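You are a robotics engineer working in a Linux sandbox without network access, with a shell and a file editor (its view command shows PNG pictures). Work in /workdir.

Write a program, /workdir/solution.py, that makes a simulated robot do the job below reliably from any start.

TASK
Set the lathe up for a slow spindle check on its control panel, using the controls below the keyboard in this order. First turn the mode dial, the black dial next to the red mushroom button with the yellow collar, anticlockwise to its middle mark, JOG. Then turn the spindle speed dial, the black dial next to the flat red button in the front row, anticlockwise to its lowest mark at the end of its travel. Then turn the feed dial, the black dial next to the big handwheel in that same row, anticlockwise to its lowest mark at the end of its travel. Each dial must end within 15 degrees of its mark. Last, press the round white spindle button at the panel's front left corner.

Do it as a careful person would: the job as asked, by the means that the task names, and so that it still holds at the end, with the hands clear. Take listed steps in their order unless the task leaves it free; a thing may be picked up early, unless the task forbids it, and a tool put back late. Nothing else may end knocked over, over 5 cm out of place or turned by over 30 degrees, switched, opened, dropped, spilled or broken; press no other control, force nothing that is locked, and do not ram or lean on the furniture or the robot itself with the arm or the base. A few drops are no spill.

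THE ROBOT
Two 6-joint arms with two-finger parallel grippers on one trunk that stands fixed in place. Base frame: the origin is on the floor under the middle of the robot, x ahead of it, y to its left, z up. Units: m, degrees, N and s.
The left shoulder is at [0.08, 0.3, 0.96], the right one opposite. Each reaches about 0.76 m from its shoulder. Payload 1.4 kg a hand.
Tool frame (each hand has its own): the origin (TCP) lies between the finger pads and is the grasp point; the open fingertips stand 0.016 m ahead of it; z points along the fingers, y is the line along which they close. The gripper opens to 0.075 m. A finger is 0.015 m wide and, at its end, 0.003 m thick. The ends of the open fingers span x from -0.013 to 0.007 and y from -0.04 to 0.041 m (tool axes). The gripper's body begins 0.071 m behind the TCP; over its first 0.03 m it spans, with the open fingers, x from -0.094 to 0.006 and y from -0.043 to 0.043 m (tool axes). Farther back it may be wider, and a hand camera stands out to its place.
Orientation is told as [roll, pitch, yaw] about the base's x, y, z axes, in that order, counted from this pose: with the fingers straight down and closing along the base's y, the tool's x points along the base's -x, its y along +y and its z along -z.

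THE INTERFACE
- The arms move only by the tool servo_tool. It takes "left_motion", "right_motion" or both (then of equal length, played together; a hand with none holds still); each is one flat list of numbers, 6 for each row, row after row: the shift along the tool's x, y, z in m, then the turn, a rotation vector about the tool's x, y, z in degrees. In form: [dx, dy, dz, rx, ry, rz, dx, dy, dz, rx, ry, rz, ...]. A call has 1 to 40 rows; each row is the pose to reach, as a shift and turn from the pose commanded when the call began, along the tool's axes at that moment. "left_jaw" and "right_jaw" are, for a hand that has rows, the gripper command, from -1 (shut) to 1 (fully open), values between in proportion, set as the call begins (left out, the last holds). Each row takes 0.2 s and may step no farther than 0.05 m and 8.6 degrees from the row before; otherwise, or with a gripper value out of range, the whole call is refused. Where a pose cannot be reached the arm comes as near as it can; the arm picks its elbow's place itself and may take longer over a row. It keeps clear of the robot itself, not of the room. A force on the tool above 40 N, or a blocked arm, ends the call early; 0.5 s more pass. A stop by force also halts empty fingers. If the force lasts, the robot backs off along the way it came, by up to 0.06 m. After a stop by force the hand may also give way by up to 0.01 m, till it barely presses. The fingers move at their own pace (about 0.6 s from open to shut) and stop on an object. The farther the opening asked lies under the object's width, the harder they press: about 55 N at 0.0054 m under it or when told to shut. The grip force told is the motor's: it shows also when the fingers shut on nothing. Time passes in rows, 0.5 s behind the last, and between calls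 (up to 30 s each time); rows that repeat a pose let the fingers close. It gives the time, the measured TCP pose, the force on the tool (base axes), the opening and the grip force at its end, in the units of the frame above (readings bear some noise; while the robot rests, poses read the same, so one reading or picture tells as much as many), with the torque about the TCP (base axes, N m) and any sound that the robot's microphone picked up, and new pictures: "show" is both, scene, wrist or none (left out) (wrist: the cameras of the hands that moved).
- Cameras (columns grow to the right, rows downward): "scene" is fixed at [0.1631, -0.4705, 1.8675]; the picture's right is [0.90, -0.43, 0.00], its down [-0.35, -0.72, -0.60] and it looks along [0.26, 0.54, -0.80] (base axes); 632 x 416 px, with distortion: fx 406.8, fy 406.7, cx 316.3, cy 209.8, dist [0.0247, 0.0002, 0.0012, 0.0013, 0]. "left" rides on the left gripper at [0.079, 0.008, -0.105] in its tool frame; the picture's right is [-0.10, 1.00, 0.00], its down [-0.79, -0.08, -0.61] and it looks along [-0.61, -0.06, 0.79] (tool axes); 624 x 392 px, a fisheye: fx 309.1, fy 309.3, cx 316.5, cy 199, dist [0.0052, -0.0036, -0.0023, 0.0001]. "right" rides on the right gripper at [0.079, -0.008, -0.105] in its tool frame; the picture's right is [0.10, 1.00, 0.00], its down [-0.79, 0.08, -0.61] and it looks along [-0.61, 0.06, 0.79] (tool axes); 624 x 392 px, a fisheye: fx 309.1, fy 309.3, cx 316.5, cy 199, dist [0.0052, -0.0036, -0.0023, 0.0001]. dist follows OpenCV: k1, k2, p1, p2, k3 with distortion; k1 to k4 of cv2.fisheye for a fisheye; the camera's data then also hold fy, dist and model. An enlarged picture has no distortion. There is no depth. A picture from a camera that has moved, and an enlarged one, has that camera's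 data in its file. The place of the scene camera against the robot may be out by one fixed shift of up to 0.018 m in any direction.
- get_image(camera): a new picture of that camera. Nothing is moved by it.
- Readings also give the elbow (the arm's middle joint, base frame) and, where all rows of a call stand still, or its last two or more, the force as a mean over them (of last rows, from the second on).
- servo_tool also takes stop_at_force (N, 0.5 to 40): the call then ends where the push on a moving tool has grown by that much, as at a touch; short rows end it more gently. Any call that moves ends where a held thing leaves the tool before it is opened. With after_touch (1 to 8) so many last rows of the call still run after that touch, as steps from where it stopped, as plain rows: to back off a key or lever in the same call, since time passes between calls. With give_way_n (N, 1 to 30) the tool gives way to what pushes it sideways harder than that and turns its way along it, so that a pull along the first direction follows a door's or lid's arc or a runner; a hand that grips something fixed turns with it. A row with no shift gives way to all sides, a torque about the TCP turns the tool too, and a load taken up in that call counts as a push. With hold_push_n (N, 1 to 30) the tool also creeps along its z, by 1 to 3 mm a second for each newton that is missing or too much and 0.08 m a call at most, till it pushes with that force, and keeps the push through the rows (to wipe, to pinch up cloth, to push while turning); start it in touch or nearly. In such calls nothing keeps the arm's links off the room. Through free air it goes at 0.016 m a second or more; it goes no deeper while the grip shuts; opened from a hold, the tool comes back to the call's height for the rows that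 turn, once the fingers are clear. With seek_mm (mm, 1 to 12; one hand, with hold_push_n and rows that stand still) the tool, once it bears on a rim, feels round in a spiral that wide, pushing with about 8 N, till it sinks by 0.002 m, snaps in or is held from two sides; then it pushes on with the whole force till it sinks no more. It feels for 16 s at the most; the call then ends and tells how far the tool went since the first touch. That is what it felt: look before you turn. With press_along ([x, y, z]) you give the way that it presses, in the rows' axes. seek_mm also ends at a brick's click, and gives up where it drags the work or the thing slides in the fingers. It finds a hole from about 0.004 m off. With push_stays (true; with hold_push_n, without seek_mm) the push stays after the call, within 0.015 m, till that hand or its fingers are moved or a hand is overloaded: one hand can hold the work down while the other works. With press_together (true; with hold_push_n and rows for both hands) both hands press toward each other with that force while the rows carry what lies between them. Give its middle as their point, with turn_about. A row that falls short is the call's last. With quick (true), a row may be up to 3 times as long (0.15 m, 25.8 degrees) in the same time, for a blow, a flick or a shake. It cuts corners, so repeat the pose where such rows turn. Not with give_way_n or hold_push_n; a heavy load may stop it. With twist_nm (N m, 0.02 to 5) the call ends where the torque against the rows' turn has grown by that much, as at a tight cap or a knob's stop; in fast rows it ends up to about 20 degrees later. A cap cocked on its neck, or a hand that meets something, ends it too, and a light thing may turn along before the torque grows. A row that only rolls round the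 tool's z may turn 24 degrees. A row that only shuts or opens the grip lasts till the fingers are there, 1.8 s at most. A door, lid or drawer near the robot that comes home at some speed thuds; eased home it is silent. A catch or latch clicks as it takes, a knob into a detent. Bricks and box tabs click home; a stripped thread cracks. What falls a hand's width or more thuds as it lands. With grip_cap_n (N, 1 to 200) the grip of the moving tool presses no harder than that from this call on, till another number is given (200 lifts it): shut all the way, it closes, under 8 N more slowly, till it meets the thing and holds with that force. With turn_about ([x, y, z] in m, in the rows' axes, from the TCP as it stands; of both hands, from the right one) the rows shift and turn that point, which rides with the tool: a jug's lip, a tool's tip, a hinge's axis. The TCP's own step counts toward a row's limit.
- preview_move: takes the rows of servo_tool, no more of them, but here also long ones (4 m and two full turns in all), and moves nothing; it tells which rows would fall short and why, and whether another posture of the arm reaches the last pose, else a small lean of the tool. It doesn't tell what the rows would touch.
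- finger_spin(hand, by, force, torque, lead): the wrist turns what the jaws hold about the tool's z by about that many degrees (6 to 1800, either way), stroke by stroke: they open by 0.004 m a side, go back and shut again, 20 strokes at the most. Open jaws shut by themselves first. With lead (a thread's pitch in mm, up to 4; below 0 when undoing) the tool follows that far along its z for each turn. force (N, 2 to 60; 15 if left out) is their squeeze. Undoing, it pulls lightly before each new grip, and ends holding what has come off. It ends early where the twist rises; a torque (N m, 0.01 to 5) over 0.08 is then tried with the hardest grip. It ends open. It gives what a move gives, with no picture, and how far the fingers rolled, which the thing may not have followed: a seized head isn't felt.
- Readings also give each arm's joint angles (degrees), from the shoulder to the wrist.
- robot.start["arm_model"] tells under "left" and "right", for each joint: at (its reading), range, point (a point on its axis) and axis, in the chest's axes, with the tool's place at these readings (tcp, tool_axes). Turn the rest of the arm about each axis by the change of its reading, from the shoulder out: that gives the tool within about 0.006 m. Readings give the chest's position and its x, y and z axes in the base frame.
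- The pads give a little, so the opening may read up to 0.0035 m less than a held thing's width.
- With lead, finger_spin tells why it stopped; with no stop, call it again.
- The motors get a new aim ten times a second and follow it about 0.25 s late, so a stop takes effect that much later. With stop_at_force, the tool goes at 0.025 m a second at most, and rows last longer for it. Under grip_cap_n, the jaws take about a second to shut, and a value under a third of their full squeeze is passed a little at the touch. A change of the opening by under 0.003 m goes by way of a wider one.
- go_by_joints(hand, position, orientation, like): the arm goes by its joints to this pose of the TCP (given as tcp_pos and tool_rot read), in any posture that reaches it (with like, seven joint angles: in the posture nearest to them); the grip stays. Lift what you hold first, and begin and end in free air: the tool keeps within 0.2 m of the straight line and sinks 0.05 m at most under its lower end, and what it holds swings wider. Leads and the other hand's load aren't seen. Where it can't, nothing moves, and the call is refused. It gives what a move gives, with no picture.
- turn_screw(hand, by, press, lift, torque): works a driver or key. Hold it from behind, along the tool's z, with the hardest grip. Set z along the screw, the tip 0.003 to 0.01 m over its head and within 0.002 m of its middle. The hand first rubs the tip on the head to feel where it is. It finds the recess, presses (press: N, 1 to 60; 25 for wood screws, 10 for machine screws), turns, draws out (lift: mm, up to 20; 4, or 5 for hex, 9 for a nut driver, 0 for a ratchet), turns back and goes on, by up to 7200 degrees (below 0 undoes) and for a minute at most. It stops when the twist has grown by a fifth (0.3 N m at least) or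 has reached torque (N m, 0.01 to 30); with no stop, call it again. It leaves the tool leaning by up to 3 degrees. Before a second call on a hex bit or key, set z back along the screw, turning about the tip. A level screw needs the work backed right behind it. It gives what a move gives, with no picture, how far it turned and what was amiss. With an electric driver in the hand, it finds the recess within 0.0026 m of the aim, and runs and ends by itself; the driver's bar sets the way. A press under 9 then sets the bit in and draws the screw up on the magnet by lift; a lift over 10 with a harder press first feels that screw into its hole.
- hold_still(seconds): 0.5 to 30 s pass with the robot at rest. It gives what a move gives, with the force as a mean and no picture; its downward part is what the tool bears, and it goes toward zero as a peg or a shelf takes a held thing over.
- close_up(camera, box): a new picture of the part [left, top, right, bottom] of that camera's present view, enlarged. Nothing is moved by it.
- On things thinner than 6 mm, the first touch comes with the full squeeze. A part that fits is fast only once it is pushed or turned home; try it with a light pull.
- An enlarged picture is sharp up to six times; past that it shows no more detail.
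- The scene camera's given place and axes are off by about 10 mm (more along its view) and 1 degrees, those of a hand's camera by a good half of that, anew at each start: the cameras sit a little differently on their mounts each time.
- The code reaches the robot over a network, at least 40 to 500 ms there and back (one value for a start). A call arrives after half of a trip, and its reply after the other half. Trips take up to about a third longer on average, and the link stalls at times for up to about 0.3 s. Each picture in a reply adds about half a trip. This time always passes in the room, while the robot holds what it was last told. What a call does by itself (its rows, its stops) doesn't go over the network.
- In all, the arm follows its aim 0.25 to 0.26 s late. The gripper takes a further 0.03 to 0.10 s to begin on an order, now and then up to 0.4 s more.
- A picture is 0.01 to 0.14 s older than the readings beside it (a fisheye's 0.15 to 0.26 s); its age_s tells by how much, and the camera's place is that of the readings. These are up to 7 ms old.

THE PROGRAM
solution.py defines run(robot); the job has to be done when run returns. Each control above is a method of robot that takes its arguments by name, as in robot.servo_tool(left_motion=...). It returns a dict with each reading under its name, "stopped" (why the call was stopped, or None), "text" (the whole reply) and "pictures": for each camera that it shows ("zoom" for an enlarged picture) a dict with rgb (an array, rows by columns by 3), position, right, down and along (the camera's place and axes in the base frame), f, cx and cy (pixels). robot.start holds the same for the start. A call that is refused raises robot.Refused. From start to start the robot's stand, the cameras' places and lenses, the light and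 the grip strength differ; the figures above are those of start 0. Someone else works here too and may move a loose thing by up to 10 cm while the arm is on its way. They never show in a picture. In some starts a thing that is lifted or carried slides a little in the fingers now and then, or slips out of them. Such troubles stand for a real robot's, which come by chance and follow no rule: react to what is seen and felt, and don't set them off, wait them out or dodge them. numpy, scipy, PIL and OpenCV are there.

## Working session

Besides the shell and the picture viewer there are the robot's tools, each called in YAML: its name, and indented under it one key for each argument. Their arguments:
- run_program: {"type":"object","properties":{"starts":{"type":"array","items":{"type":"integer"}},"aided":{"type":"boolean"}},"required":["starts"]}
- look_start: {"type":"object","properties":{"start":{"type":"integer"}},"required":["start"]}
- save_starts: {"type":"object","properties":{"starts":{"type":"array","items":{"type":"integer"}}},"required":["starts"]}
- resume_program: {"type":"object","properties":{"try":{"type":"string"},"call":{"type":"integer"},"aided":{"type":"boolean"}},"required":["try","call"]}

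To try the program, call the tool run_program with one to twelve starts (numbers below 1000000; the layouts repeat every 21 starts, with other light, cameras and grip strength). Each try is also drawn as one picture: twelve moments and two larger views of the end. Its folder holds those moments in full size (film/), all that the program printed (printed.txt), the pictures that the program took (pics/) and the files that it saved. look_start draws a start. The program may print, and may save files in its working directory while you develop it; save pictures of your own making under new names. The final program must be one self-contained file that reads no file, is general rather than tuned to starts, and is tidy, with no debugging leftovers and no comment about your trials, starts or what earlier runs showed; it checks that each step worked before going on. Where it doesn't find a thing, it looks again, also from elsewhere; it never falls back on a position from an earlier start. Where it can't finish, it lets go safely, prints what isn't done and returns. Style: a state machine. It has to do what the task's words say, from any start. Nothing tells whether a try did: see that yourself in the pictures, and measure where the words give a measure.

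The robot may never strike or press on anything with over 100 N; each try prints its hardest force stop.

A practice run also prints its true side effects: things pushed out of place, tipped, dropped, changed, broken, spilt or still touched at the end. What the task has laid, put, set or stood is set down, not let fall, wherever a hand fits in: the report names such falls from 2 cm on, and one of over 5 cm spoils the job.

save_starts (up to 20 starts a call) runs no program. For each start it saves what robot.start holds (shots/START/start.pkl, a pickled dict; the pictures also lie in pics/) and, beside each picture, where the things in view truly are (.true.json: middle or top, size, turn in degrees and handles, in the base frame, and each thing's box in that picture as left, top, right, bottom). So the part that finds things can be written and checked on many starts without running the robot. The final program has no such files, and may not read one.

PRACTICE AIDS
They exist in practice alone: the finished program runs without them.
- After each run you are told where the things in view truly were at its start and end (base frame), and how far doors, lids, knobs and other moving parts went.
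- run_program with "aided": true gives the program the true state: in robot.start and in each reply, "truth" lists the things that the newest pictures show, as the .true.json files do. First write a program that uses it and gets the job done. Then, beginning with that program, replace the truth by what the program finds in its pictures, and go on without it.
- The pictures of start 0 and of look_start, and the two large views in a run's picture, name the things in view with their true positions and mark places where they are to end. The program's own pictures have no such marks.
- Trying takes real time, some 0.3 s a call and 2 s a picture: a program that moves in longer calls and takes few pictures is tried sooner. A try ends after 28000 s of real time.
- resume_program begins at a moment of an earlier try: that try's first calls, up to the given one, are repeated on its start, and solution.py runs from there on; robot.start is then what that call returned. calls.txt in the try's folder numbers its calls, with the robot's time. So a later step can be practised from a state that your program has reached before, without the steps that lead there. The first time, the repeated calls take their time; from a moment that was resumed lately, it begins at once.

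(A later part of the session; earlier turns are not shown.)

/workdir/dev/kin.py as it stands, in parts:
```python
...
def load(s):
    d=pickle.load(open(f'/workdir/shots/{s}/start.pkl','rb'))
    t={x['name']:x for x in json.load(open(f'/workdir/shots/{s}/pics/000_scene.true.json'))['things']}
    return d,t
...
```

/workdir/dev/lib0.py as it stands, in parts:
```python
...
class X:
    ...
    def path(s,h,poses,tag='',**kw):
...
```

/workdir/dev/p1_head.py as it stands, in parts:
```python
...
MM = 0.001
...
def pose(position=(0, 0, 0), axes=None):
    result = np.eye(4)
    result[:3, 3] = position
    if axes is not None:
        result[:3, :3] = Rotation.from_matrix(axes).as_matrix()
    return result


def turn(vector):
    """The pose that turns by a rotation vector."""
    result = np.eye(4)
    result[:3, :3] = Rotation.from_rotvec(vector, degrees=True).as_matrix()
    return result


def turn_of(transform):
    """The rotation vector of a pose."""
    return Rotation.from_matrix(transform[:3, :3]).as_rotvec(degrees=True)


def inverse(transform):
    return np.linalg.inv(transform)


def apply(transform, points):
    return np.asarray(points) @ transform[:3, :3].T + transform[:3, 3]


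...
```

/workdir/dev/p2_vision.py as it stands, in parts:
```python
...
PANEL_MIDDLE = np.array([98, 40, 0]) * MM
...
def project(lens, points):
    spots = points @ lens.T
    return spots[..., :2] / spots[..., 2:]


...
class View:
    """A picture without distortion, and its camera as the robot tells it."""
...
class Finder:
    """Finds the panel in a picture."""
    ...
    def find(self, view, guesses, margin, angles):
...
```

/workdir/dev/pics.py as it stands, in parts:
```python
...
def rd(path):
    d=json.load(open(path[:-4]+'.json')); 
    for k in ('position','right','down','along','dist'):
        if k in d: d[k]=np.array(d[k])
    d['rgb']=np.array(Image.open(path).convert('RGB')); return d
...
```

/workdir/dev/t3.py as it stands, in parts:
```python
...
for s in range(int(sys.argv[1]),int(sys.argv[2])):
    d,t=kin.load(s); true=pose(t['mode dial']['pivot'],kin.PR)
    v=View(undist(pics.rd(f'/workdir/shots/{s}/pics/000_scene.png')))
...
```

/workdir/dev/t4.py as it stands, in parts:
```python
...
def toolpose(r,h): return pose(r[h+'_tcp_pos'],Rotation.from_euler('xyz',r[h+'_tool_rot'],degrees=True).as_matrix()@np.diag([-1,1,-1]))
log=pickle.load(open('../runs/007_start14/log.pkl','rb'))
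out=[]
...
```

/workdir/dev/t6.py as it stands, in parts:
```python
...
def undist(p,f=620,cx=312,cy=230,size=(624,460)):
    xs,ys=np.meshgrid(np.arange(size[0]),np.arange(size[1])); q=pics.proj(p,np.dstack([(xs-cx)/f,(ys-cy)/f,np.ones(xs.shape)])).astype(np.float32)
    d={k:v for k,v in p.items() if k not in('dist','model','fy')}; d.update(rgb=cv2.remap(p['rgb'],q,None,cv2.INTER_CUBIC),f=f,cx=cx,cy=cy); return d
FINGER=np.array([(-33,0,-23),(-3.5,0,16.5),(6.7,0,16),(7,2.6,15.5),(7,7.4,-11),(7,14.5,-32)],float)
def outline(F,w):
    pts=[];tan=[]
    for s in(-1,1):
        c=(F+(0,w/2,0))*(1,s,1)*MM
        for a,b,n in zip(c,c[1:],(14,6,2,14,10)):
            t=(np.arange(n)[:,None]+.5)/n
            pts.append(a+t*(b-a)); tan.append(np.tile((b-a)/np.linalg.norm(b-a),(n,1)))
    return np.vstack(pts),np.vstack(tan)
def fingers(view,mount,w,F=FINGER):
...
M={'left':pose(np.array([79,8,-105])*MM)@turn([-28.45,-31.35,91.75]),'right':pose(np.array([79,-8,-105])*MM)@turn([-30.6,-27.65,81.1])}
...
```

View /workdir/dev/a.png

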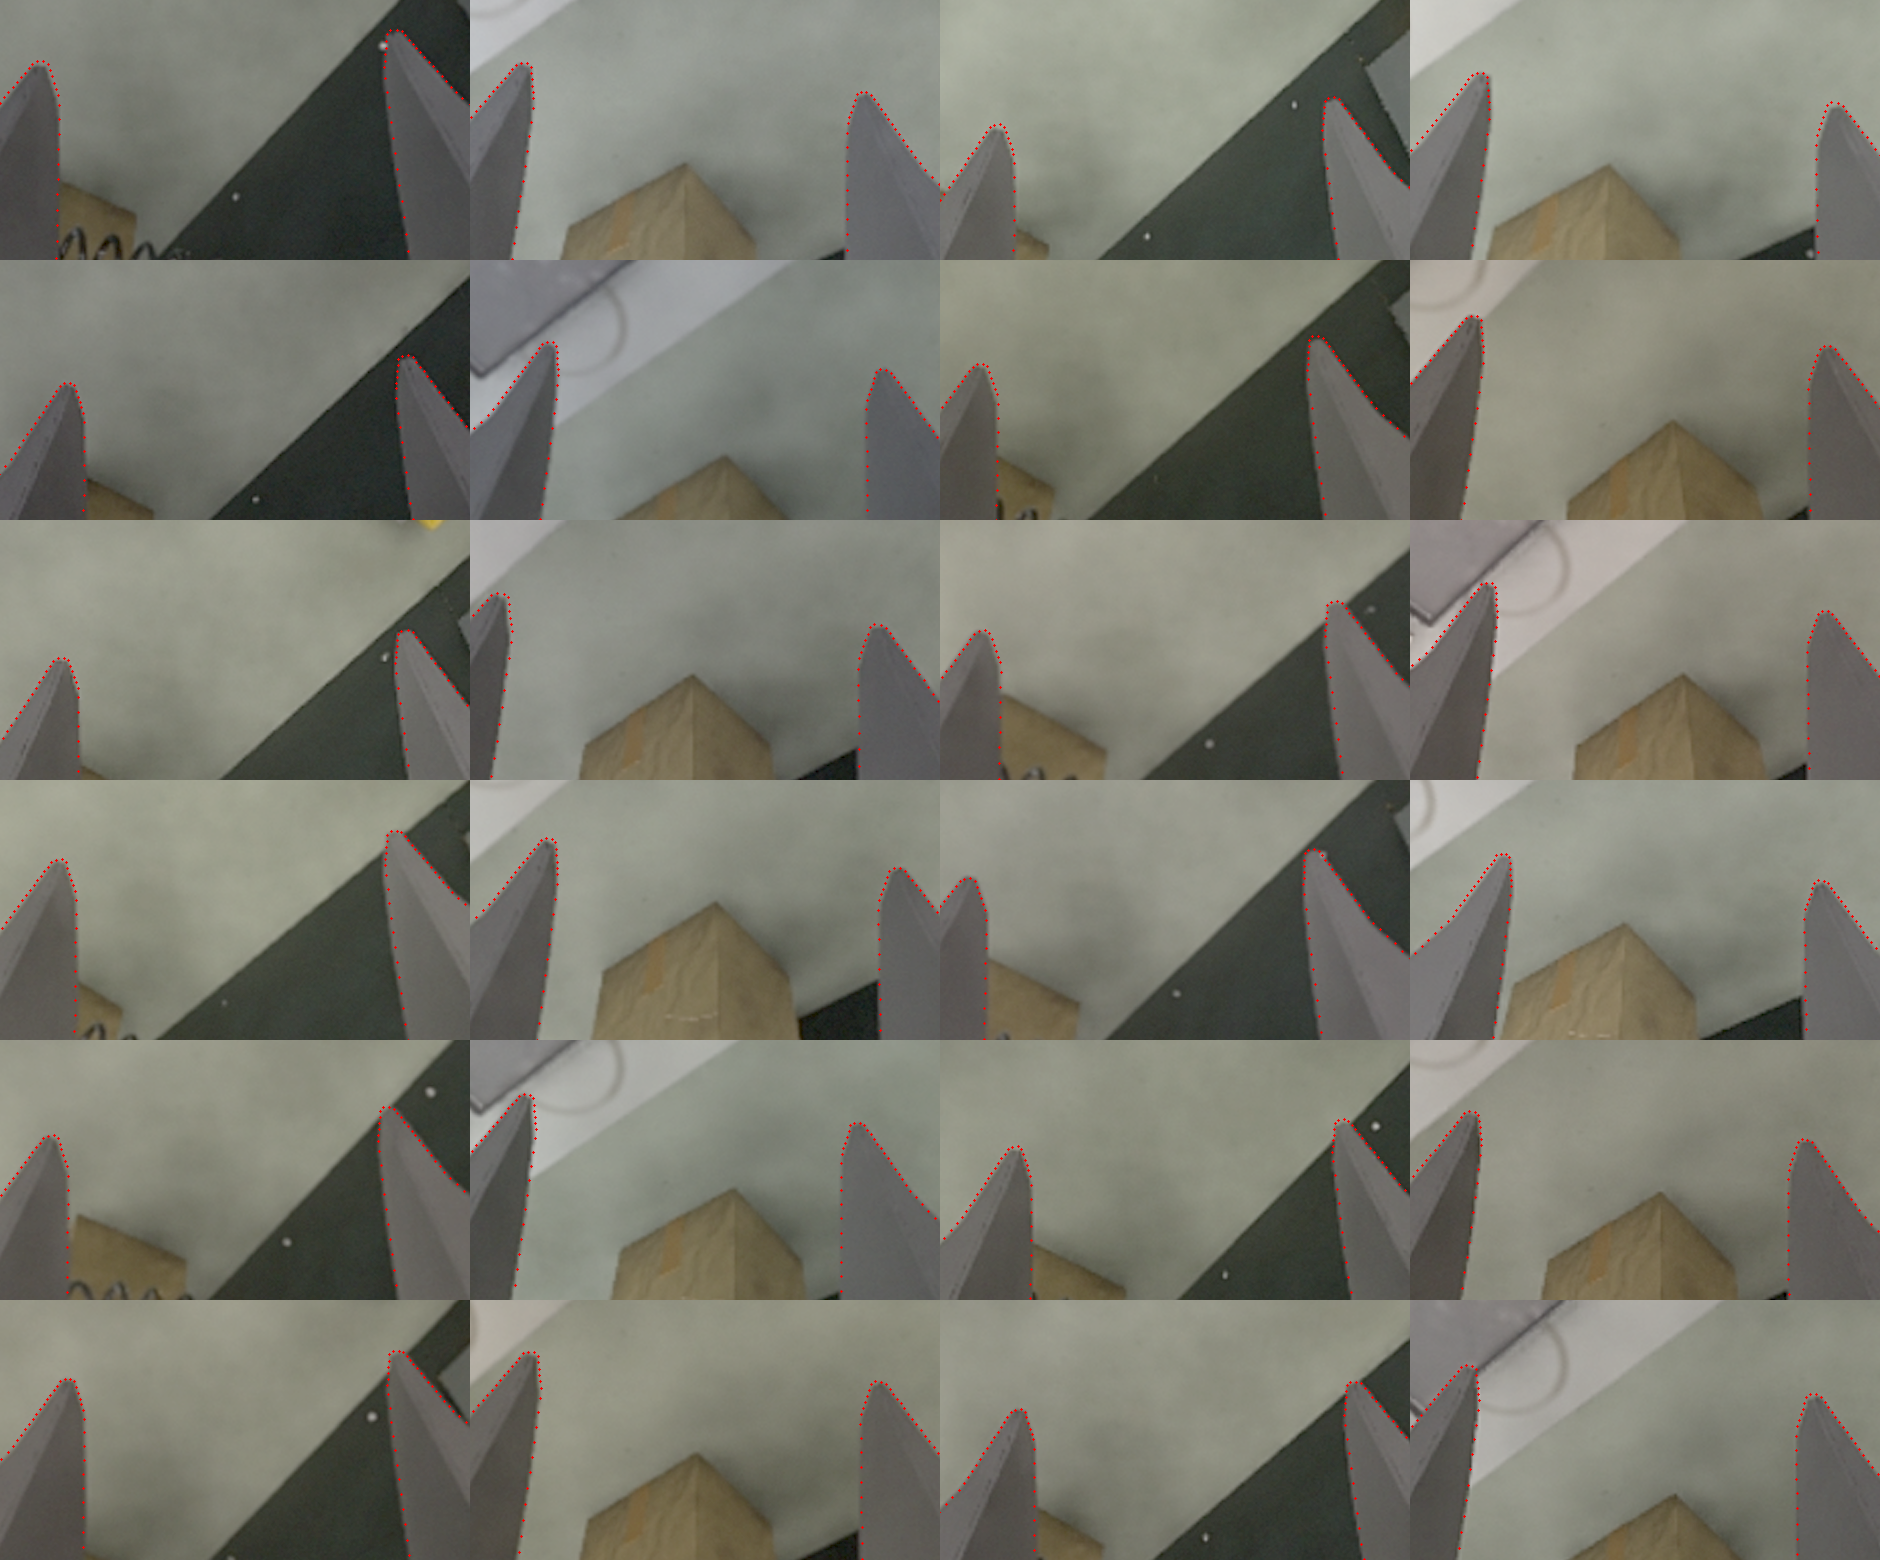

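```bash
cd /workdir/dev; cat > t7.py <<'EOF'
src=open('t6.py').read().split("if __name__")[0]; exec(src)
from scipy.sparse import lil_matrix
D=[]
for s in range(40):
    for h in M:
        v=View(undist(pics.rd(f'/workdir/shots/{s}/pics/000_{h}.png')))
        sh,sc,q,n=fingers(v,M[h],75)
        b=cv2.GaussianBlur(v.rgb,(0,0),1.0); o=np.arange(-7,7.01,.25)
        pr=np.stack([map_coordinates(b[...,c],[q[:,1,None]+o*n[:,1,None],q[:,0,None]+o*n[:,0,None]],order=3,mode='nearest') for c in range(3)],-1)
        gr=(np.diff(pr,axis=1)**2).sum(2); e=q+n*(o[:-1]+.125)[gr.argmax(1)][:,None]
        D.append((h,v.lens,sh/MM,e,n))
free=[(0,0),(0,2),(1,0),(1,2),(3,1),(3,2),(4,0),(4,1),(4,2),(5,0),(5,1)]
free=[(0,0),(1,0),(1,2),(3,1),(3,2),(4,0),(4,1),(4,2),(5,0),(5,1)]
nf=len(free)
def getF(x):
    F=FINGER.copy()
    for k,(i,j) in enumerate(free): F[i,j]+=x[k]
    return F
def res(x):
    P0,T0=outline(getF(x),75); out=[]
    for k,(h,K,sh,e,n) in enumerate(D):
        z=x[nf+6*k:nf+6*k+6]; t=pose(z[:3]*MM)@inverse(M[h])@pose(0.016*Z)@turn(z[3:])@pose(-0.016*Z)
        q=project(K,apply(t,P0)); d=project(K,apply(t,P0+1e-3*T0))-q; n=np.c_[d[:,1],-d[:,0]]/np.linalg.norm(d,axis=1)[:,None]
        out.append(np.r_[((q-e)*n).sum(1),z[:3]/[4,4,6]*.5,z[3:]/0.6*.5])
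    return np.r_[np.concatenate(out),x[:nf]/20]
x0=np.r_[np.zeros(nf),np.concatenate([np.r_[d[2],0,0,0] for d in D])]
m=len(D[0][3])+6
S=lil_matrix((m*len(D)+nf,len(x0))); S[:,:nf]=1
for k in range(len(D)): S[m*k:m*k+m,nf+6*k:nf+6*k+6]=1
r=least_squares(res,x0,jac_sparsity=S,loss='soft_l1',f_scale=0.5,x_scale='jac',max_nfev=60)
print(getF(r.x)); z=r.x[nf:].reshape(-1,6); np.set_printoptions(precision=2); print(z[0::2].mean(0),z[1::2].mean(0),z.std(0),(z[:,:3]-x0[nf:].reshape(-1,6)[:,:3]).std(0),np.median(np.abs(r.fun)))
rr=r.fun[:-nf].reshape(len(D),-1)[:,:-6]; np.set_printoptions(precision=1)
for k in(0,1): print(np.median(rr[k::2],0).reshape(2,-1))
pickle.dump((getF(r.x),z),open('fing.pkl','wb'))
EOF
python3 t7.py
```

```text
[[-33.9   0.0 -23.0]
 [ -4.9   0.0  16.3]
 [  6.7   0.0  16.0]
 [  7.0   2.8  16.8]
 [  9.8   6.0 -14.0]
 [ 12.3  10.6 -32.0]]
[-0.14  1.52  1.80  0.78  0.06  0.29] [-0.19  1.33 -0.79 -0.27 -0.09 -0.00] [3.67 3.66 6.30 0.70 0.50 0.45] [0.20 0.36 0.69] 0.3879152189683631
[[-1.4 -1.2 -0.6 -0.1  0.4  0.6  0.3  0.6  0.9  0.4  0.2 -0.5 -0.8 -1.4 -0.1  0.0 -0.0  0.0  0.1 -0.3 -0.2 -0.3 -0.7 -0.1 -0.2 -0.1 -0.2 -0.2 -0.1 -0.2 -0.2 -0.2 -0.3 -0.1 -0.1  0.1  0.3 -0.0  0.1
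   0.1  0.0  0.0  0.0  0.2  0.1  0.1]
 [ 0.9  0.3 -0.1 -0.2 -0.5 -0.8 -1.2 -1.6 -1.6 -1.1 -0.6 -0.4  0.2  0.5 -0.1 -0.0 -0.2 -0.3 -0.3  0.4  0.4  0.4  0.0 -0.6 -0.6 -0.6 -0.7 -0.6 -0.5 -0.5 -0.4 -0.4 -0.4 -0.3 -0.5 -0.3 -0.0  0.5  0.3
   0.3  0.1  0.1  0.0 -0.0  0.2  0.2]]
[[-1.8 -1.5 -1.1 -0.6 -0.3 -0.0  0.3  0.7  0.9  0.6 -0.0 -0.3 -0.7 -1.3 -0.3 -0.3 -0.1  0.1  0.2 -0.1  0.1  0.2 -0.7 -0.4 -0.3 -0.3 -0.3 -0.3 -0.2 -0.2 -0.2 -0.2 -0.2 -0.2 -0.2 -0.0 -0.1 -0.2 -0.2
  -0.1  0.0 -0.0  0.1  0.2  0.3  0.2]
 [ 0.3  0.1  0.1 -0.1 -0.5 -0.6 -0.9 -0.9 -0.7 -0.2  0.0  0.4  1.1  1.9  0.0 -0.1 -0.0 -0.1 -0.2  0.4 -0.6 -0.6 -0.0 -0.4 -0.4 -0.3 -0.3 -0.1 -0.1  0.0  0.0  0.3  0.2  0.3  0.3  0.2 -0.2  0.1 -0.1
  -0.1 -0.3 -0.3 -0.3 -0.3 -0.1  0.3]]
```

```bash
cd /workdir/dev; python3 - <<'EOF'
import kin,numpy as np
np.set_printoptions(suppress=True,linewidth=200,precision=3)
d,t=kin.load(14)
for h in('left','right'):
    for k,v in d['arm_model'][h].items(): print(h,k,np.array(v).tolist())
print({k:v for k,v in d['arm_model'].items() if k not in('left','right')}); print(list(d.keys()))
EOF
python3 an2.py ../runs/006_start14 left | cut -c1-260; python3 an2.py ../runs/007_start14 left | cut -c1-260
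```

```text
left at [-0.34, 26.44, 0.0, 92.5, 61.74, 89.62, -0.32]
left range [[-148.0, 173.0], [-88.0, 118.0], [0.0, 0.0], [2.0, 175.0], [-88.0, 88.0], [2.0, 178.0], [-118.0, 118.0]]
left point [[0.06, 0.3, -0.0409], [0.08, 0.3001, 0.0], [0.08, 0.3001, 0.0], [0.1975, 0.3008, 0.2364], [0.441, 0.3022, 0.1703], [0.4796, 0.3025, 0.0959], [0.4397, 0.302, 0.0611]]
left axis [[0.0, 0.0, -1.0], [-0.006, 1.0, 0.0], [0.0, 0.0, 0.0], [-0.006, 1.0, 0.0], [-0.006, 1.0, 0.0], [0.9999, 0.006, -0.0118], [0.0118, 0.0067, 0.9999]]
left slides [False, False, False, False, False, False, False]
left tcp [0.3941, 0.3011, -0.0694]
left tool_axes [[-0.9999, -0.0004, 0.0118], [-0.0005, 1.0, -0.0067], [-0.0118, -0.0067, -0.9999]]
right at [0.26, 26.8, 0.0, 93.29, 59.78, 90.24, -0.32]
right range [[-148.0, 173.0], [-88.0, 118.0], [0.0, 0.0], [2.0, 175.0], [-88.0, 88.0], [2.0, 178.0], [-118.0, 118.0]]
right point [[0.06, -0.3, -0.0409], [0.08, -0.2999, 0.0], [0.08, -0.2999, 0.0], [0.199, -0.2993, 0.2356], [0.4411, -0.2982, 0.1647], [0.4808, -0.2981, 0.0908], [0.4413, -0.2984, 0.0554]]
right axis [[0.0, 0.0, 1.0], [-0.0045, 1.0, 0.0], [0.0, 0.0, 0.0], [-0.0045, 1.0, 0.0], [-0.0045, 1.0, 0.0], [-1.0, -0.0045, -0.0021], [0.0021, -0.0043, -1.0]]
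right slides [False, False, False, False, False, False, False]
right tcp [0.3976, -0.2994, -0.0757]
right tool_axes [[-0.9999, -0.0101, -0.0021], [-0.0101, 0.9999, -0.0043], [0.0021, -0.0043, -1.0]]
{}
['stopped', 'text', 'time', 'left_tcp_pos', 'left_tool_rot', 'left_ft_force', 'left_moment', 'left_gripper_width', 'left_grasp_force', 'left_joint angles', 'left_elbow', 'right_tcp_pos', 'right_tool_rot', 'right_ft_force', 'right_moment', 'right_gripper_width', 'right_grasp_force', 'right_joint angles', 'right_elbow', 'chest position', 'chest axes', 'pictures', 'arm_model']
t0 6.6 128 0.86 cmd [-17.2 -24.6  90.0] read [-18.3 -27.4  90.6] true [-28.1 -33.7 106.3] rot [ 0.2 -2.5 -4.2] qc [ 29.4  19.6  62.2  21.3 104.2 -11.1] qr-qc [-0.1 -1.0  1.6 -0.0 -0.4  0.4] qt-qr [-0.3 -4.9  5.5 -3.7 -0.9  3.5]
t1 6.6 127 0.84 cmd [-17.2 -24.6  90.0] read [-18.3 -27.4  90.5] true [-27.6 -32.0 108.1] rot [-0.0 -3.1 -4.1] qc [ 29.4  19.6  62.2  21.3 104.2 -11.1] qr-qc [-0.1 -1.0  1.6 -0.0 -0.4  0.4] qt-qr [-0.2 -4.8  5.4 -4.2 -0.7  3.2]
t2 6.6 134 0.87 cmd [-17.2 -24.6  90.0] read [-18.3 -27.4  90.5] true [-27.4 -31.3 109.0] rot [-0.1 -3.3 -4.1] qc [ 29.4  19.6  62.2  21.3 104.2 -11.1] qr-qc [-0.1 -1.0  1.6 -0.0 -0.4  0.4] qt-qr [-0.2 -4.8  5.4 -4.5 -0.7  3.2]
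t4 9.7 132 0.88 cmd [-17.2 -24.6  90.0] read [-18.1 -27.4  90.5] true [-27.2 -31.3 109.1] rot [-0.1 -3.3 -4.1] qc [ 29.4  19.6  62.2  21.3 104.2 -11.1] qr-qc [-0.1 -1.0  1.6 -0.4 -0.4  0.3] qt-qr [-0.2 -4.8  5.4 -4.1 -0.7  3.3]
n5 11.3 134 0.86 cmd [-17.2 -24.6  95.0] read [-17.7 -25.6  94.9] true [-26.9 -29.6 113.7] rot [-0.1 -3.4 -4.1] qc [ 29.6  19.7  61.0  22.5 104.4 -11.1] qr-qc [-0.2 -1.0  1.9 -1.4 -0.5  0.3] qt-qr [-0.2 -4.9  5.6 -4.2 -0.7  3.3]
n10 12.9 136 0.89 cmd [-17.2 -24.6 100.0] read [-17.7 -24.5 102.0] true [-26.8 -28.6 120.7] rot [-0.1 -3.4 -4.1] qc [ 29.9  19.8  59.7  23.7 104.6 -11.0] qr-qc [-0.3 -0.9  1.6 -1.4 -0.5  0.2] qt-qr [-0.2 -5.0  5.8 -4.3 -0.7  3.3]
n20 14.8 149 0.88 cmd [-17.2 -24.6 110.0] read [-17.9 -23.5 113.4] true [-27.0 -27.8 132.2] rot [-0.1 -3.4 -4.1] qc [ 30.3  20.2  56.8  26.2 105.0 -10.9] qr-qc [-0.4 -0.8  1.1 -1.0 -0.6  0.1] qt-qr [-0.1 -5.1  5.9 -4.4 -0.6  3.3]
n30 16.6 144 0.9 cmd [-17.2 -24.6 120.0] read [-18.0 -23.8 124.1] true [-27.1 -27.9 143.0] rot [-0.1 -3.4 -4.1] qc [ 30.7  20.7  53.8  28.7 105.4 -10.8] qr-qc [-0.3 -0.8  0.9 -0.8 -0.5  0.0] qt-qr [-0.1 -5.2  6.2 -4.6 -0.6  3.2]
n25 18.2 145 0.9 cmd [-17.2 -24.6 115.0] read [-17.7 -23.5 122.8] true [-26.6 -27.9 141.8] rot [-0.1 -3.4 -4.1] qc [ 30.5  20.4  55.3  27.4 105.2 -10.9] qr-qc [-0.1 -0.5 -0.2  0.1 -0.3  0.1] qt-qr [-0.1 -5.2  6.1 -4.6 -0.6  3.2]
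n20 19.8 146 0.87 cmd [-17.2 -24.6 110.0] read [-17.0 -25.5 112.3] true [-24.4 -30.6 131.4] rot [ 0.0 -3.4 -4.1] qc [ 30.3  20.2  56.8  26.2 105.0 -10.9] qr-qc [-0.1 -0.4  0.4  0.0 -0.1  0.1] qt-qr [ 0.1 -5.0  5.9 -4.4 -0.5  3.2]
n15 21.4 143 0.89 cmd [-17.2 -24.6 105.0] read [-15.9 -26.0 106.6] true [-22.9 -31.5 125.8] rot [ 0.1 -3.4 -4.0] qc [ 30.1  19.9  58.3  24.9 104.8 -11.0] qr-qc [ 0.1 -0.2  0.3  0.1  0.1  0.2] qt-qr [ 0.1 -4.9  5.8 -4.4 -0.6  3.2]
n10 23.1 137 0.88 cmd [-17.2 -24.6 100.0] read [-16.0 -25.1 103.2] true [-23.0 -30.5 122.6] rot [ 0.1 -3.4 -4.1] qc [ 29.9  19.8  59.7  23.7 104.6 -11.0] qr-qc [ 0.1 -0.1 -0.3  0.3  0.1  0.1] qt-qr [ 0.1 -4.9  5.7 -4.3 -0.5  3.4]
n5 24.7 135 0.87 cmd [-17.2 -24.6  95.0] read [-15.5 -25.7  95.7] true [-22.6 -31.0 114.9] rot [ 0.1 -3.4 -4.0] qc [ 29.6  19.7  61.0  22.5 104.4 -11.1] qr-qc [0.2 0.0 0.0 0.1 0.2 0.2] qt-qr [ 0.1 -4.9  5.7 -4.2 -0.6  3.3]
n0 26.3 137 0.84 cmd [-17.2 -24.6  90.0] read [-14.7 -26.1  90.9] true [-21.7 -31.2 110.3] rot [ 0.1 -3.4 -4.0] qc [ 29.4  19.6  62.2  21.3 104.2 -11.1] qr-qc [ 0.3  0.0 -0.0  0.1  0.3  0.2] qt-qr [ 0.1 -4.8  5.6 -4.1 -0.6  3.3]
n-10 28.1 123 0.85 cmd [-17.2 -24.6  80.0] read [-14.4 -26.1  81.0] true [-21.5 -31.2 100.1] rot [ 0.1 -3.4 -4.0] qc [ 29.0  19.4  64.6  19.1 103.8 -11.2] qr-qc [ 0.3  0.2 -0.1  0.1  0.3  0.3] qt-qr [ 0.1 -4.9  5.5 -4.2 -0.6  3.3]
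n-20 30.1 106 0.8 cmd [-17.2 -24.6  70.0] read [-14.7 -26.1  70.4] true [-22.0 -31.2  89.5] rot [ 0.1 -3.4 -4.0] qc [ 28.6  19.4  66.8  16.9 103.4 -11.3] qr-qc [0.2 0.1 0.0 0.0 0.2 0.3] qt-qr [ 0.1 -4.8  5.6 -4.2 -0.6  3.3]
n-15 31.6 107 0.83 cmd [-17.2 -24.6  75.0] read [-14.9 -26.8  70.1] true [-22.2 -31.7  88.9] rot [ 0.0 -3.4 -4.0] qc [ 28.8  19.4  65.7  18.0 103.6 -11.3] qr-qc [ 0.1  0.1  1.1 -0.8  0.1  0.3] qt-qr [ 0.0 -4.8  5.6 -4.3 -0.7  3.3]
n-10 33.4 116 0.84 cmd [-17.2 -24.6  80.0] read [-14.6 -26.3  75.0] true [-23.1 -30.6  93.3] rot [-0.1 -3.4 -4.0] qc [ 29.0  19.4  64.6  19.1 103.8 -11.2] qr-qc [-0.0  0.2  1.2 -1.0 -0.1  0.2] qt-qr [-0.1 -4.9  5.6 -4.3 -0.7  3.3]
n0 35.2 129 0.85 cmd [-17.2 -24.6  90.0] read [-15.5 -25.2  85.8] true [-24.3 -29.0 104.1] rot [-0.1 -3.3 -4.0] qc [ 29.4  19.6  62.2  21.3 104.2 -11.1] qr-qc [-0.2  0.0  1.1 -0.9 -0.4  0.1] qt-qr [-0.2 -4.9  5.6 -4.2 -0.7  3.3]
y5 36.9 124 0.82 cmd [-21.3 -21.7  90.0] read [-17.2 -23.6  85.1] true [-24.4 -28.9 104.2] rot [ 0.1 -3.4 -4.0] qc [ 28.8  19.4  62.1  21.5 103.6 -11.3] qr-qc [ 0.1  0.2  1.2 -1.1  0.1  0.3] qt-qr [ 0.1 -4.9  5.6 -4.2 -0.6  3.3]
y10 38.7 128 0.86 cmd [-25.4 -18.8  90.0] read [-20.5 -21.9  83.8] true [-27.7 -27.0 102.9] rot [ 0.1 -3.4 -4.0] qc [ 28.1  19.3  62.0  21.7 102.9 -11.4] qr-qc [ 0.3  0.2  1.3 -1.0  0.4  0.3] qt-qr [ 0.1 -4.8  5.5 -4.2 -0.7  3.3]
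y20 40.5 112 0.84 cmd [-33.6 -13.1  90.0] read [-28.8 -15.9  81.9] true [-35.8 -20.7 100.7] rot [ 0.0 -3.4 -3.9] qc [ 26.8  19.2  61.6  22.2 101.6 -11.7] qr-qc [ 0.2  0.4  1.4 -1.2  0.4  0.3] qt-qr [-0.0 -4.9  5.5 -4.2 -0.8  3.3]
y15 42.0 114 0.84 cmd [-29.5 -16.0  90.0] read [-26.8 -17.2  82.7] true [-35.8 -20.7 101.0] rot [-0.2 -3.3 -4.0] qc [ 27.5  19.2  61.8  22.0 102.3 -11.6] qr-qc [-0.2  0.3  1.2 -1.0 -0.3  0.2] qt-qr [-0.3 -4.8  5.5 -4.2 -0.8  3.3]
y10 43.6 118 0.86 cmd [-25.4 -18.8  90.0] read [-23.1 -20.0  84.4] true [-32.3 -23.4 102.5] rot [-0.1 -3.3 -4.0] qc [ 28.1  19.3  62.0  21.7 102.9 -11.4] qr-qc [-0.2  0.2  1.0 -0.7 -0.4  0.0] qt-qr [-0.3 -4.8  5.5 -4.1 -0.9  3.3]
y0 45.6 129 0.85 cmd [-17.2 -24.6  90.0] read [-16.2 -25.3  87.2] true [-25.4 -29.1 105.5] rot [-0.1 -3.3 -4.0] qc [ 29.4  19.6  62.2  21.3 104.2 -11.1] qr-qc [-0.2 -0.1  0.8 -0.3 -0.5 -0.2] qt-qr [-0.2 -4.8  5.5 -4.1 -0.7  3.2]
y-10 47.6 135 0.84 cmd [ -9.0 -30.3  90.0] read [ -8.6 -31.2  91.0] true [-17.7 -35.1 109.6] rot [-0.1 -3.3 -4.0] qc [ 30.8  19.8  62.4  21.0 105.5 -10.8] qr-qc [-0.1 -0.3  0.6 -0.2 -0.4 -0.4] qt-qr [-0.2 -4.9  5.5 -4.2 -0.6  3.2]
y-5 49.4 133 0.83 cmd [-13.1 -27.4  90.0] read [-10.9 -29.6  90.3] true [-17.8 -34.9 109.6] rot [ 0.1 -3.4 -4.0] qc [ 30.1  19.7  62.3  21.1 104.8 -11.0] qr-qc [ 0.2 -0.2  0.6 -0.3  0.2 -0.3] qt-qr [ 0.2 -4.9  5.6 -4.2 -0.6  3.3]
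y0 51.0 131 0.84 cmd [-17.2 -24.6  90.0] read [-14.8 -26.1  88.6] true [-21.9 -31.4 107.9] rot [ 0.1 -3.3 -4.0] qc [ 29.4  19.6  62.2  21.3 104.2 -11.1] qr-qc [ 0.2 -0.1  0.8 -0.5  0.3 -0.2] qt-qr [ 0.1 -4.8  5.5 -4.2 -0.6  3.3]
a 7.3 130 0.87 cmd [-17.2 -24.6  90.0] read [-18.0 -27.5  90.6] true [-27.3 -31.3 109.0] rot [-0.1 -3.4 -4.1] qc [ 29.4  19.6  62.2  21.3 104.2 -11.1] qr-qc [-0.1 -1.0  1.6 -0.4 -0.4  0.3] qt-qr [-0.2 -4.8  5.4 -4.1 -0.7  3.3]
shut 9.5 134 0.86 cmd [-17.2 -24.6  90.0] read [-18.2 -27.3  90.1] true [-27.3 -31.1 108.5] rot [-0.1 -3.4 -4.1] qc [ 29.4  19.6  62.2  21.3 104.2 -11.1] qr-qc [-0.0 -0.8  1.4 -0.4  0.2  0.1] qt-qr [-0.1 -4.9  5.6 -4.1 -0.7  3.3]
open 11.7 134 0.86 cmd [-17.2 -24.6  90.0] read [-17.9 -25.7  91.2] true [-26.8 -29.9 110.0] rot [-0.1 -3.4 -4.1] qc [ 29.4  19.6  62.2  21.3 104.2 -11.1] qr-qc [-0.0 -0.6  1.0 -0.3  0.1  0.1] qt-qr [-0.1 -4.9  5.6 -4.3 -0.6  3.3]
far 14.6 79 0.83 cmd [-137.9 -115.7  110.0] read [-133.4 -112.2  113.1] true [-142.0 -115.5  133.1] rot [-0.7 -3.6 -2.9] qc [ 18.2 -13.6  99.1  21.0  81.4 -22.3] qr-qc [ 0.3  0.5 -0.3 -1.0  0.5  0.5] qt-qr [-1.0 -3.8  1.6 -1.5 -1.6  3.4]
near60 17.5 110 0.85 cmd [ 0.0  0.0 70.0] read [-0.3 -1.8 63.9] true [-9.8 -0.9 85.4] rot [-1.4 -3.6 -2.6] qc [ 22.4  37.0  30.8  42.0  77.9 -27.2] qr-qc [-0.2  0.5 -0.1  0.8  0.2  0.3] qt-qr [-0.6 -7.0 10.0 -6.9 -1.0  3.3]
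far 20.5 60 0.81 cmd [-137.9 -115.7  110.0] read [-136.3 -120.6  101.3] true [-144.6 -123.9  120.8] rot [-0.6 -3.5 -2.8] qc [ 18.2 -13.6  99.1  21.0  81.4 -22.3] qr-qc [-0.1  0.0  1.6 -0.4 -0.4 -0.4] qt-qr [-1.0 -3.8  1.7 -1.5 -1.7  3.3]
near60slow 26.9 123 0.91 cmd [ 0.0  0.0 70.0] read [-3.4  3.0 78.9] true [-13.4   1.7  96.5] rot [-1.1 -3.1 -2.8] qc [ 22.4  37.0  30.8  42.0  77.9 -27.2] qr-qc [-0.2 -1.2  0.8 -0.6  0.4  0.3] qt-qr [-0.7 -6.9 10.3 -6.8 -1.0  3.4]
farslow 33.3 77 0.85 cmd [-137.9 -115.7  110.0] read [-134.4 -115.4  112.8] true [-143.1 -118.7  132.3] rot [-0.7 -3.5 -2.9] qc [ 18.2 -13.6  99.1  21.0  81.4 -22.3] qr-qc [ 0.3  0.1 -0.1 -0.1  0.2 -0.0] qt-qr [-0.9 -3.7  1.5 -1.5 -1.6  3.3]
near30 36.3 120 0.81 cmd [ 0.0  0.0 70.0] read [-0.9  0.9 75.0] true [-10.3  -3.7  93.3] rot [ 0.0 -3.3 -4.2] qc [ 29.5  28.8  51.3  22.2 108.4  -8.5] qr-qc [-0.1 -0.7  0.7 -0.4 -0.3 -0.3] qt-qr [-0.2 -5.8  7.9 -5.6 -0.7  3.2]
near0 39.9 95 0.8 cmd [ 0.0  0.0 70.0] read [-2.3  1.9 77.9] true [-11.2  -6.7  93.2] rot [ 0.9 -2.4 -5.6] qc [ 35.5  41.2  31.7  30.8 139.0  10.5] qr-qc [-0.2 -1.1  0.9 -0.5 -0.5 -0.6] qt-qr [  0.5 -10.0  17.0 -10.9   0.1   2.9]
near30 43.6 107 0.82 cmd [ 0.0  0.0 70.0] read [ 4.8 -1.8 64.0] true [-1.9 -8.0 82.5] rot [ 0.3 -3.3 -4.2] qc [ 29.5  28.8  51.3  22.2 108.4  -8.5] qr-qc [ 0.2  0.7  0.4 -0.4  0.2  0.1] qt-qr [ 0.2 -5.9  8.0 -5.7 -0.5  3.3]
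near60 47.4 116 0.91 cmd [ 0.0  0.0 70.0] read [ 1.2 -0.5 76.7] true [-6.3 -3.9 95.0] rot [-0.8 -3.2 -2.7] qc [ 22.4  37.0  30.8  42.0  77.9 -27.2] qr-qc [ 0.3 -1.1  1.4 -0.9  0.4  0.5] qt-qr [-0.4 -7.0 10.5 -7.0 -0.9  3.4]
steep 50.2 112 0.88 cmd [-106.1 -106.1  120.0] read [-101.5 -106.1  112.2] true [-106.0 -106.9  127.8] rot [-0.4 -3.5 -3.9] qc [ 27.7  10.8  55.6  59.1 100.1 -14.2] qr-qc [-0.1  0.9  0.4 -0.5 -0.2 -0.1] qt-qr [-0.2 -3.9  3.3 -3.0 -0.6  3.3]
steep2 52.4 75 0.72 cmd [-141.4 -141.4  120.0] read [-141.1 -141.8  123.0] true [-143.6 -141.3  135.8] rot [-0.1 -3.6 -4.3] qc [ 28.1  17.4  40.2  82.9 103.7 -10.8] qr-qc [-0.1 -0.4  0.4 -0.3 -0.2 -0.1] qt-qr [-0.2 -4.1  3.7 -3.4 -0.6  3.3]
near30 55.4 116 0.78 cmd [ 0.0  0.0 70.0] read [-1.1  0.3 74.6] true [-10.4  -4.4  92.8] rot [ 0.0 -3.3 -4.2] qc [ 29.5  28.8  51.3  22.2 108.4  -8.5] qr-qc [-0.1 -0.6  0.4  0.1 -0.2  0.0] qt-qr [-0.1 -5.9  8.0 -5.7 -0.6  3.2]
```

```bash
cd /workdir/dev; cat > an3.py <<'EOF'
import sys
src=open('t6.py').read().split("if __name__")[0]; exec(src)
import os
F=Finder(); d,t=kin.load(14); h='left'; A=kin.Arm(d,h); true=pose(t['mode dial']['pivot'],kin.PR)
FINGER=np.array([(-33.9,0,-23),(-4.9,0,16.3),(6.7,0,16),(7,2.8,16.5),(9.8,6,-14),(12.3,10.6,-32)])
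if not os.path.exists('looks.pkl'):
  L=[]
  for tag,r,cmd,pics_ in pickle.load(open('../runs/007_start14/log.pkl','rb')):
    if h+'_tcp_pos' in r: last=r
    if 'zoom' not in pics_: continue
    v=View(pics_['zoom']); g=inverse(v.camera)@true
    if tag in('a','open'): sh,sc,_,_=fingers(v,M[h],75,FINGER); print(sh/MM,sc)
    gs=[g@pose(PANEL_MIDDLE+hh*MM*Z)@turn([a,b,c])@pose(-PANEL_MIDDLE) for hh in(-30,-15,0,15,30) for a in(-4,0,4) for b in(-4,0,4) for c in (-4,0,4)]
    fit=F.find(v,gs,40,dict(mode=60,speed=60,feed=0))
    L.append((tag,inverse(fit.panel)@pose(sh)@inverse(M[h]),v.camera@inverse(M[h]),np.array(last[h+'_joint angles'])[kin.J]))
  pickle.dump(L,open('looks.pkl','wb'))
L=pickle.load(open('looks.pkl','rb'))[2:]
Q=[A.ik(R[:3,3],R[:3,:3],q)[0] for _,_,R,q in L]
print(np.array(Q)-[l[3] for l in L])
def vec(T): return np.r_[T[:3,3]/MM,turn_of(T)]
def mk(v): return pose(v[:3]*MM)@turn(v[3:])
def pred(x,k,model):
    P=true@mk(x[:6])
    if model=='q': return inverse(P)@pose(*A.fk(Q[k]+x[6:12]))
    if model=='E': return inverse(P)@L[k][2]@pose(-.15*Z-.044*X)@mk(x[6:12])@pose(.15*Z+.044*X)
    if model=='qE': return inverse(P)@pose(*A.fk(Q[k]+x[6:12]))@mk(x[12:])
def err(x,k,model):
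    T=pred(x,k,model); return np.r_[(L[k][1][:3,3]-T[:3,3])/MM,turn_of(L[k][1]@inverse(T))]
for model,sig in(('q',[2,2,2,3,3,3]),('E',[4,4,4,3,3,3]),('qE',[2,2,2,3,3,3,2,2,2,.7,.7,.7])):
  for use in(range(len(L)),[0],[0,1,2]):
    s=np.r_[15,15,15,1,1,1,sig]
    r=least_squares(lambda x:np.r_[np.concatenate([err(x,k,model)/[1,1,1,.3,.3,.3] for k in use]),x/s],np.zeros(len(s)))
    e=np.array([err(r.x,k,model) for k in range(len(L))])
    print(model,len(use),r.x); print('   ',np.linalg.norm(e[:,:3],axis=1),np.linalg.norm(e[:,3:],axis=1))
print([l[0] for l in L])
EOF
python3 an3.py
```

```text
[-6.2 -1.5  3.0] 0.9648178205310625
[-6.2 -0.5  1.2] 0.9558794821452574
[[ 0.2  0.2 -0.6  0.3  0.2  0.0]
 [ 0.3  0.0 -0.3  0.2  0.2  0.1]
 [ 0.2  0.4 -1.0  0.6  0.2 -0.0]
 [ 0.3  0.1 -0.3  0.2  0.3  0.1]
 [ 0.2  0.5 -1.0  0.5  0.2  0.0]
 [ 0.3  0.1 -0.4  0.2  0.3  0.0]
 [ 0.1  0.4 -0.8  0.4  0.1  0.0]
 [ 0.1  0.7 -1.6  0.9  0.2  0.0]
 [ 0.2  0.3 -0.9  0.5  0.2  0.0]
 [ 0.1  0.4 -1.1  0.6  0.2  0.0]
 [ 0.2  0.3 -0.6  0.4  0.2  0.1]
 [ 0.2  0.3 -0.8  0.5  0.2  0.1]
 [ 0.1  0.4 -0.8  0.4  0.1 -0.0]]
q 13 [ 11.7  14.2 -14.8  -0.3  -0.0  -0.2  -0.2   0.5   0.6  -4.3  -0.9   3.3]
    [0.5 0.5 4.1 0.8 1.9 0.5 0.6 1.4 2.7 2.1 0.7 1.6 0.6] [0.1 0.2 0.4 0.2 0.3 0.2 0.1 0.3 0.2 0.2 0.1 0.2 0.1]
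q 1 [ 4.6 10.1  1.3 -0.1  0.4 -0.2  0.2 -1.1 -0.5 -1.4 -0.2  3.0]
    [0.0 4.8 4.4 4.6 3.3 4.5 1.4 3.0 3.1 1.6 4.0 6.1 1.4] [0.0 0.3 0.5 0.3 0.4 0.2 0.1 0.4 0.2 0.3 0.3 0.5 0.0]
q 3 [  7.5  12.8 -10.4  -0.2   0.1  -0.4  -0.5  -0.3   0.5  -3.4  -1.2   3.1]
    [2.0 0.6 1.5 0.3 3.4 0.5 2.8 4.4 5.2 4.4 1.1 2.4 3.0] [0.2 0.2 0.3 0.2 0.4 0.1 0.2 0.4 0.3 0.4 0.3 0.4 0.2]
E 13 [ 1.9  3.5 -6.7 -1.0  0.6 -0.4 -3.6  2.2 -9.6  0.0 -2.2 -3.6]
    [0.4 4.1 3.2 3.6 2.7 3.7 1.1 4.0 3.2 2.3 1.1 1.9 1.2] [0.4 0.6 1.1 0.7 0.8 0.6 0.5 1.7 0.7 0.7 0.3 0.6 0.5]
E 1 [  7.1   9.4 -12.3  -0.1   0.5  -0.2  -0.3   0.0  -1.2  -0.1  -2.9  -3.6]
    [0.1 2.9 6.3 2.6 4.7 2.7 0.8 5.5 3.3 1.6 2.7 4.2 0.9] [0.0 1.1 1.7 1.2 1.5 1.2 0.2 1.8 0.4 1.3 0.4 0.5 0.2]
E 3 [  2.3   2.0 -14.9  -0.7   0.6  -0.6   3.2   0.9  -6.9  -0.2  -2.6  -3.0]
    [2.1 1.6 1.1 1.3 3.8 1.2 2.9 5.9 4.9 4.6 4.7 6.8 3.1] [0.9 0.3 0.7 0.4 0.5 0.3 1.0 2.3 1.2 0.4 0.6 0.8 1.0]
qE 13 [ 9.1 13.2 -7.4 -0.1 -0.3 -0.0 -0.2  0.0  0.2 -3.5 -1.1  3.2 -1.2  0.7 -2.3 -0.3 -0.3 -0.2]
    [0.4 0.5 3.9 0.7 1.8 0.3 0.5 1.2 2.7 2.2 0.5 1.1 0.4] [0.1 0.1 0.4 0.2 0.3 0.1 0.1 0.2 0.2 0.2 0.1 0.2 0.1]
qE 1 [ 4.4  9.8  0.9 -0.1  0.4 -0.2  0.2 -1.1 -0.5 -1.3 -0.2  2.9  0.1 -0.0 -0.2 -0.0 -0.1 -0.2]
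    [0.0 4.7 4.3 4.5 3.3 4.4 1.4 3.0 3.1 1.6 4.0 6.0 1.4] [0.0 0.2 0.5 0.2 0.3 0.2 0.1 0.3 0.2 0.2 0.3 0.5 0.0]
qE 3 [ 6.2 11.3 -8.8 -0.1  0.0 -0.3 -0.5 -0.5  0.4 -3.1 -1.5  2.9  0.8  0.5 -1.6 -0.4 -0.1 -0.2]
    [1.7 0.5 1.2 0.3 3.5 0.4 2.4 3.8 4.6 4.6 1.6 2.8 2.6] [0.1 0.2 0.3 0.2 0.4 0.2 0.1 0.4 0.3 0.4 0.2 0.4 0.1]
['open', 'far', 'near60', 'far', 'near60slow', 'farslow', 'near30', 'near0', 'near30', 'near60', 'steep', 'steep2', 'near30']
```

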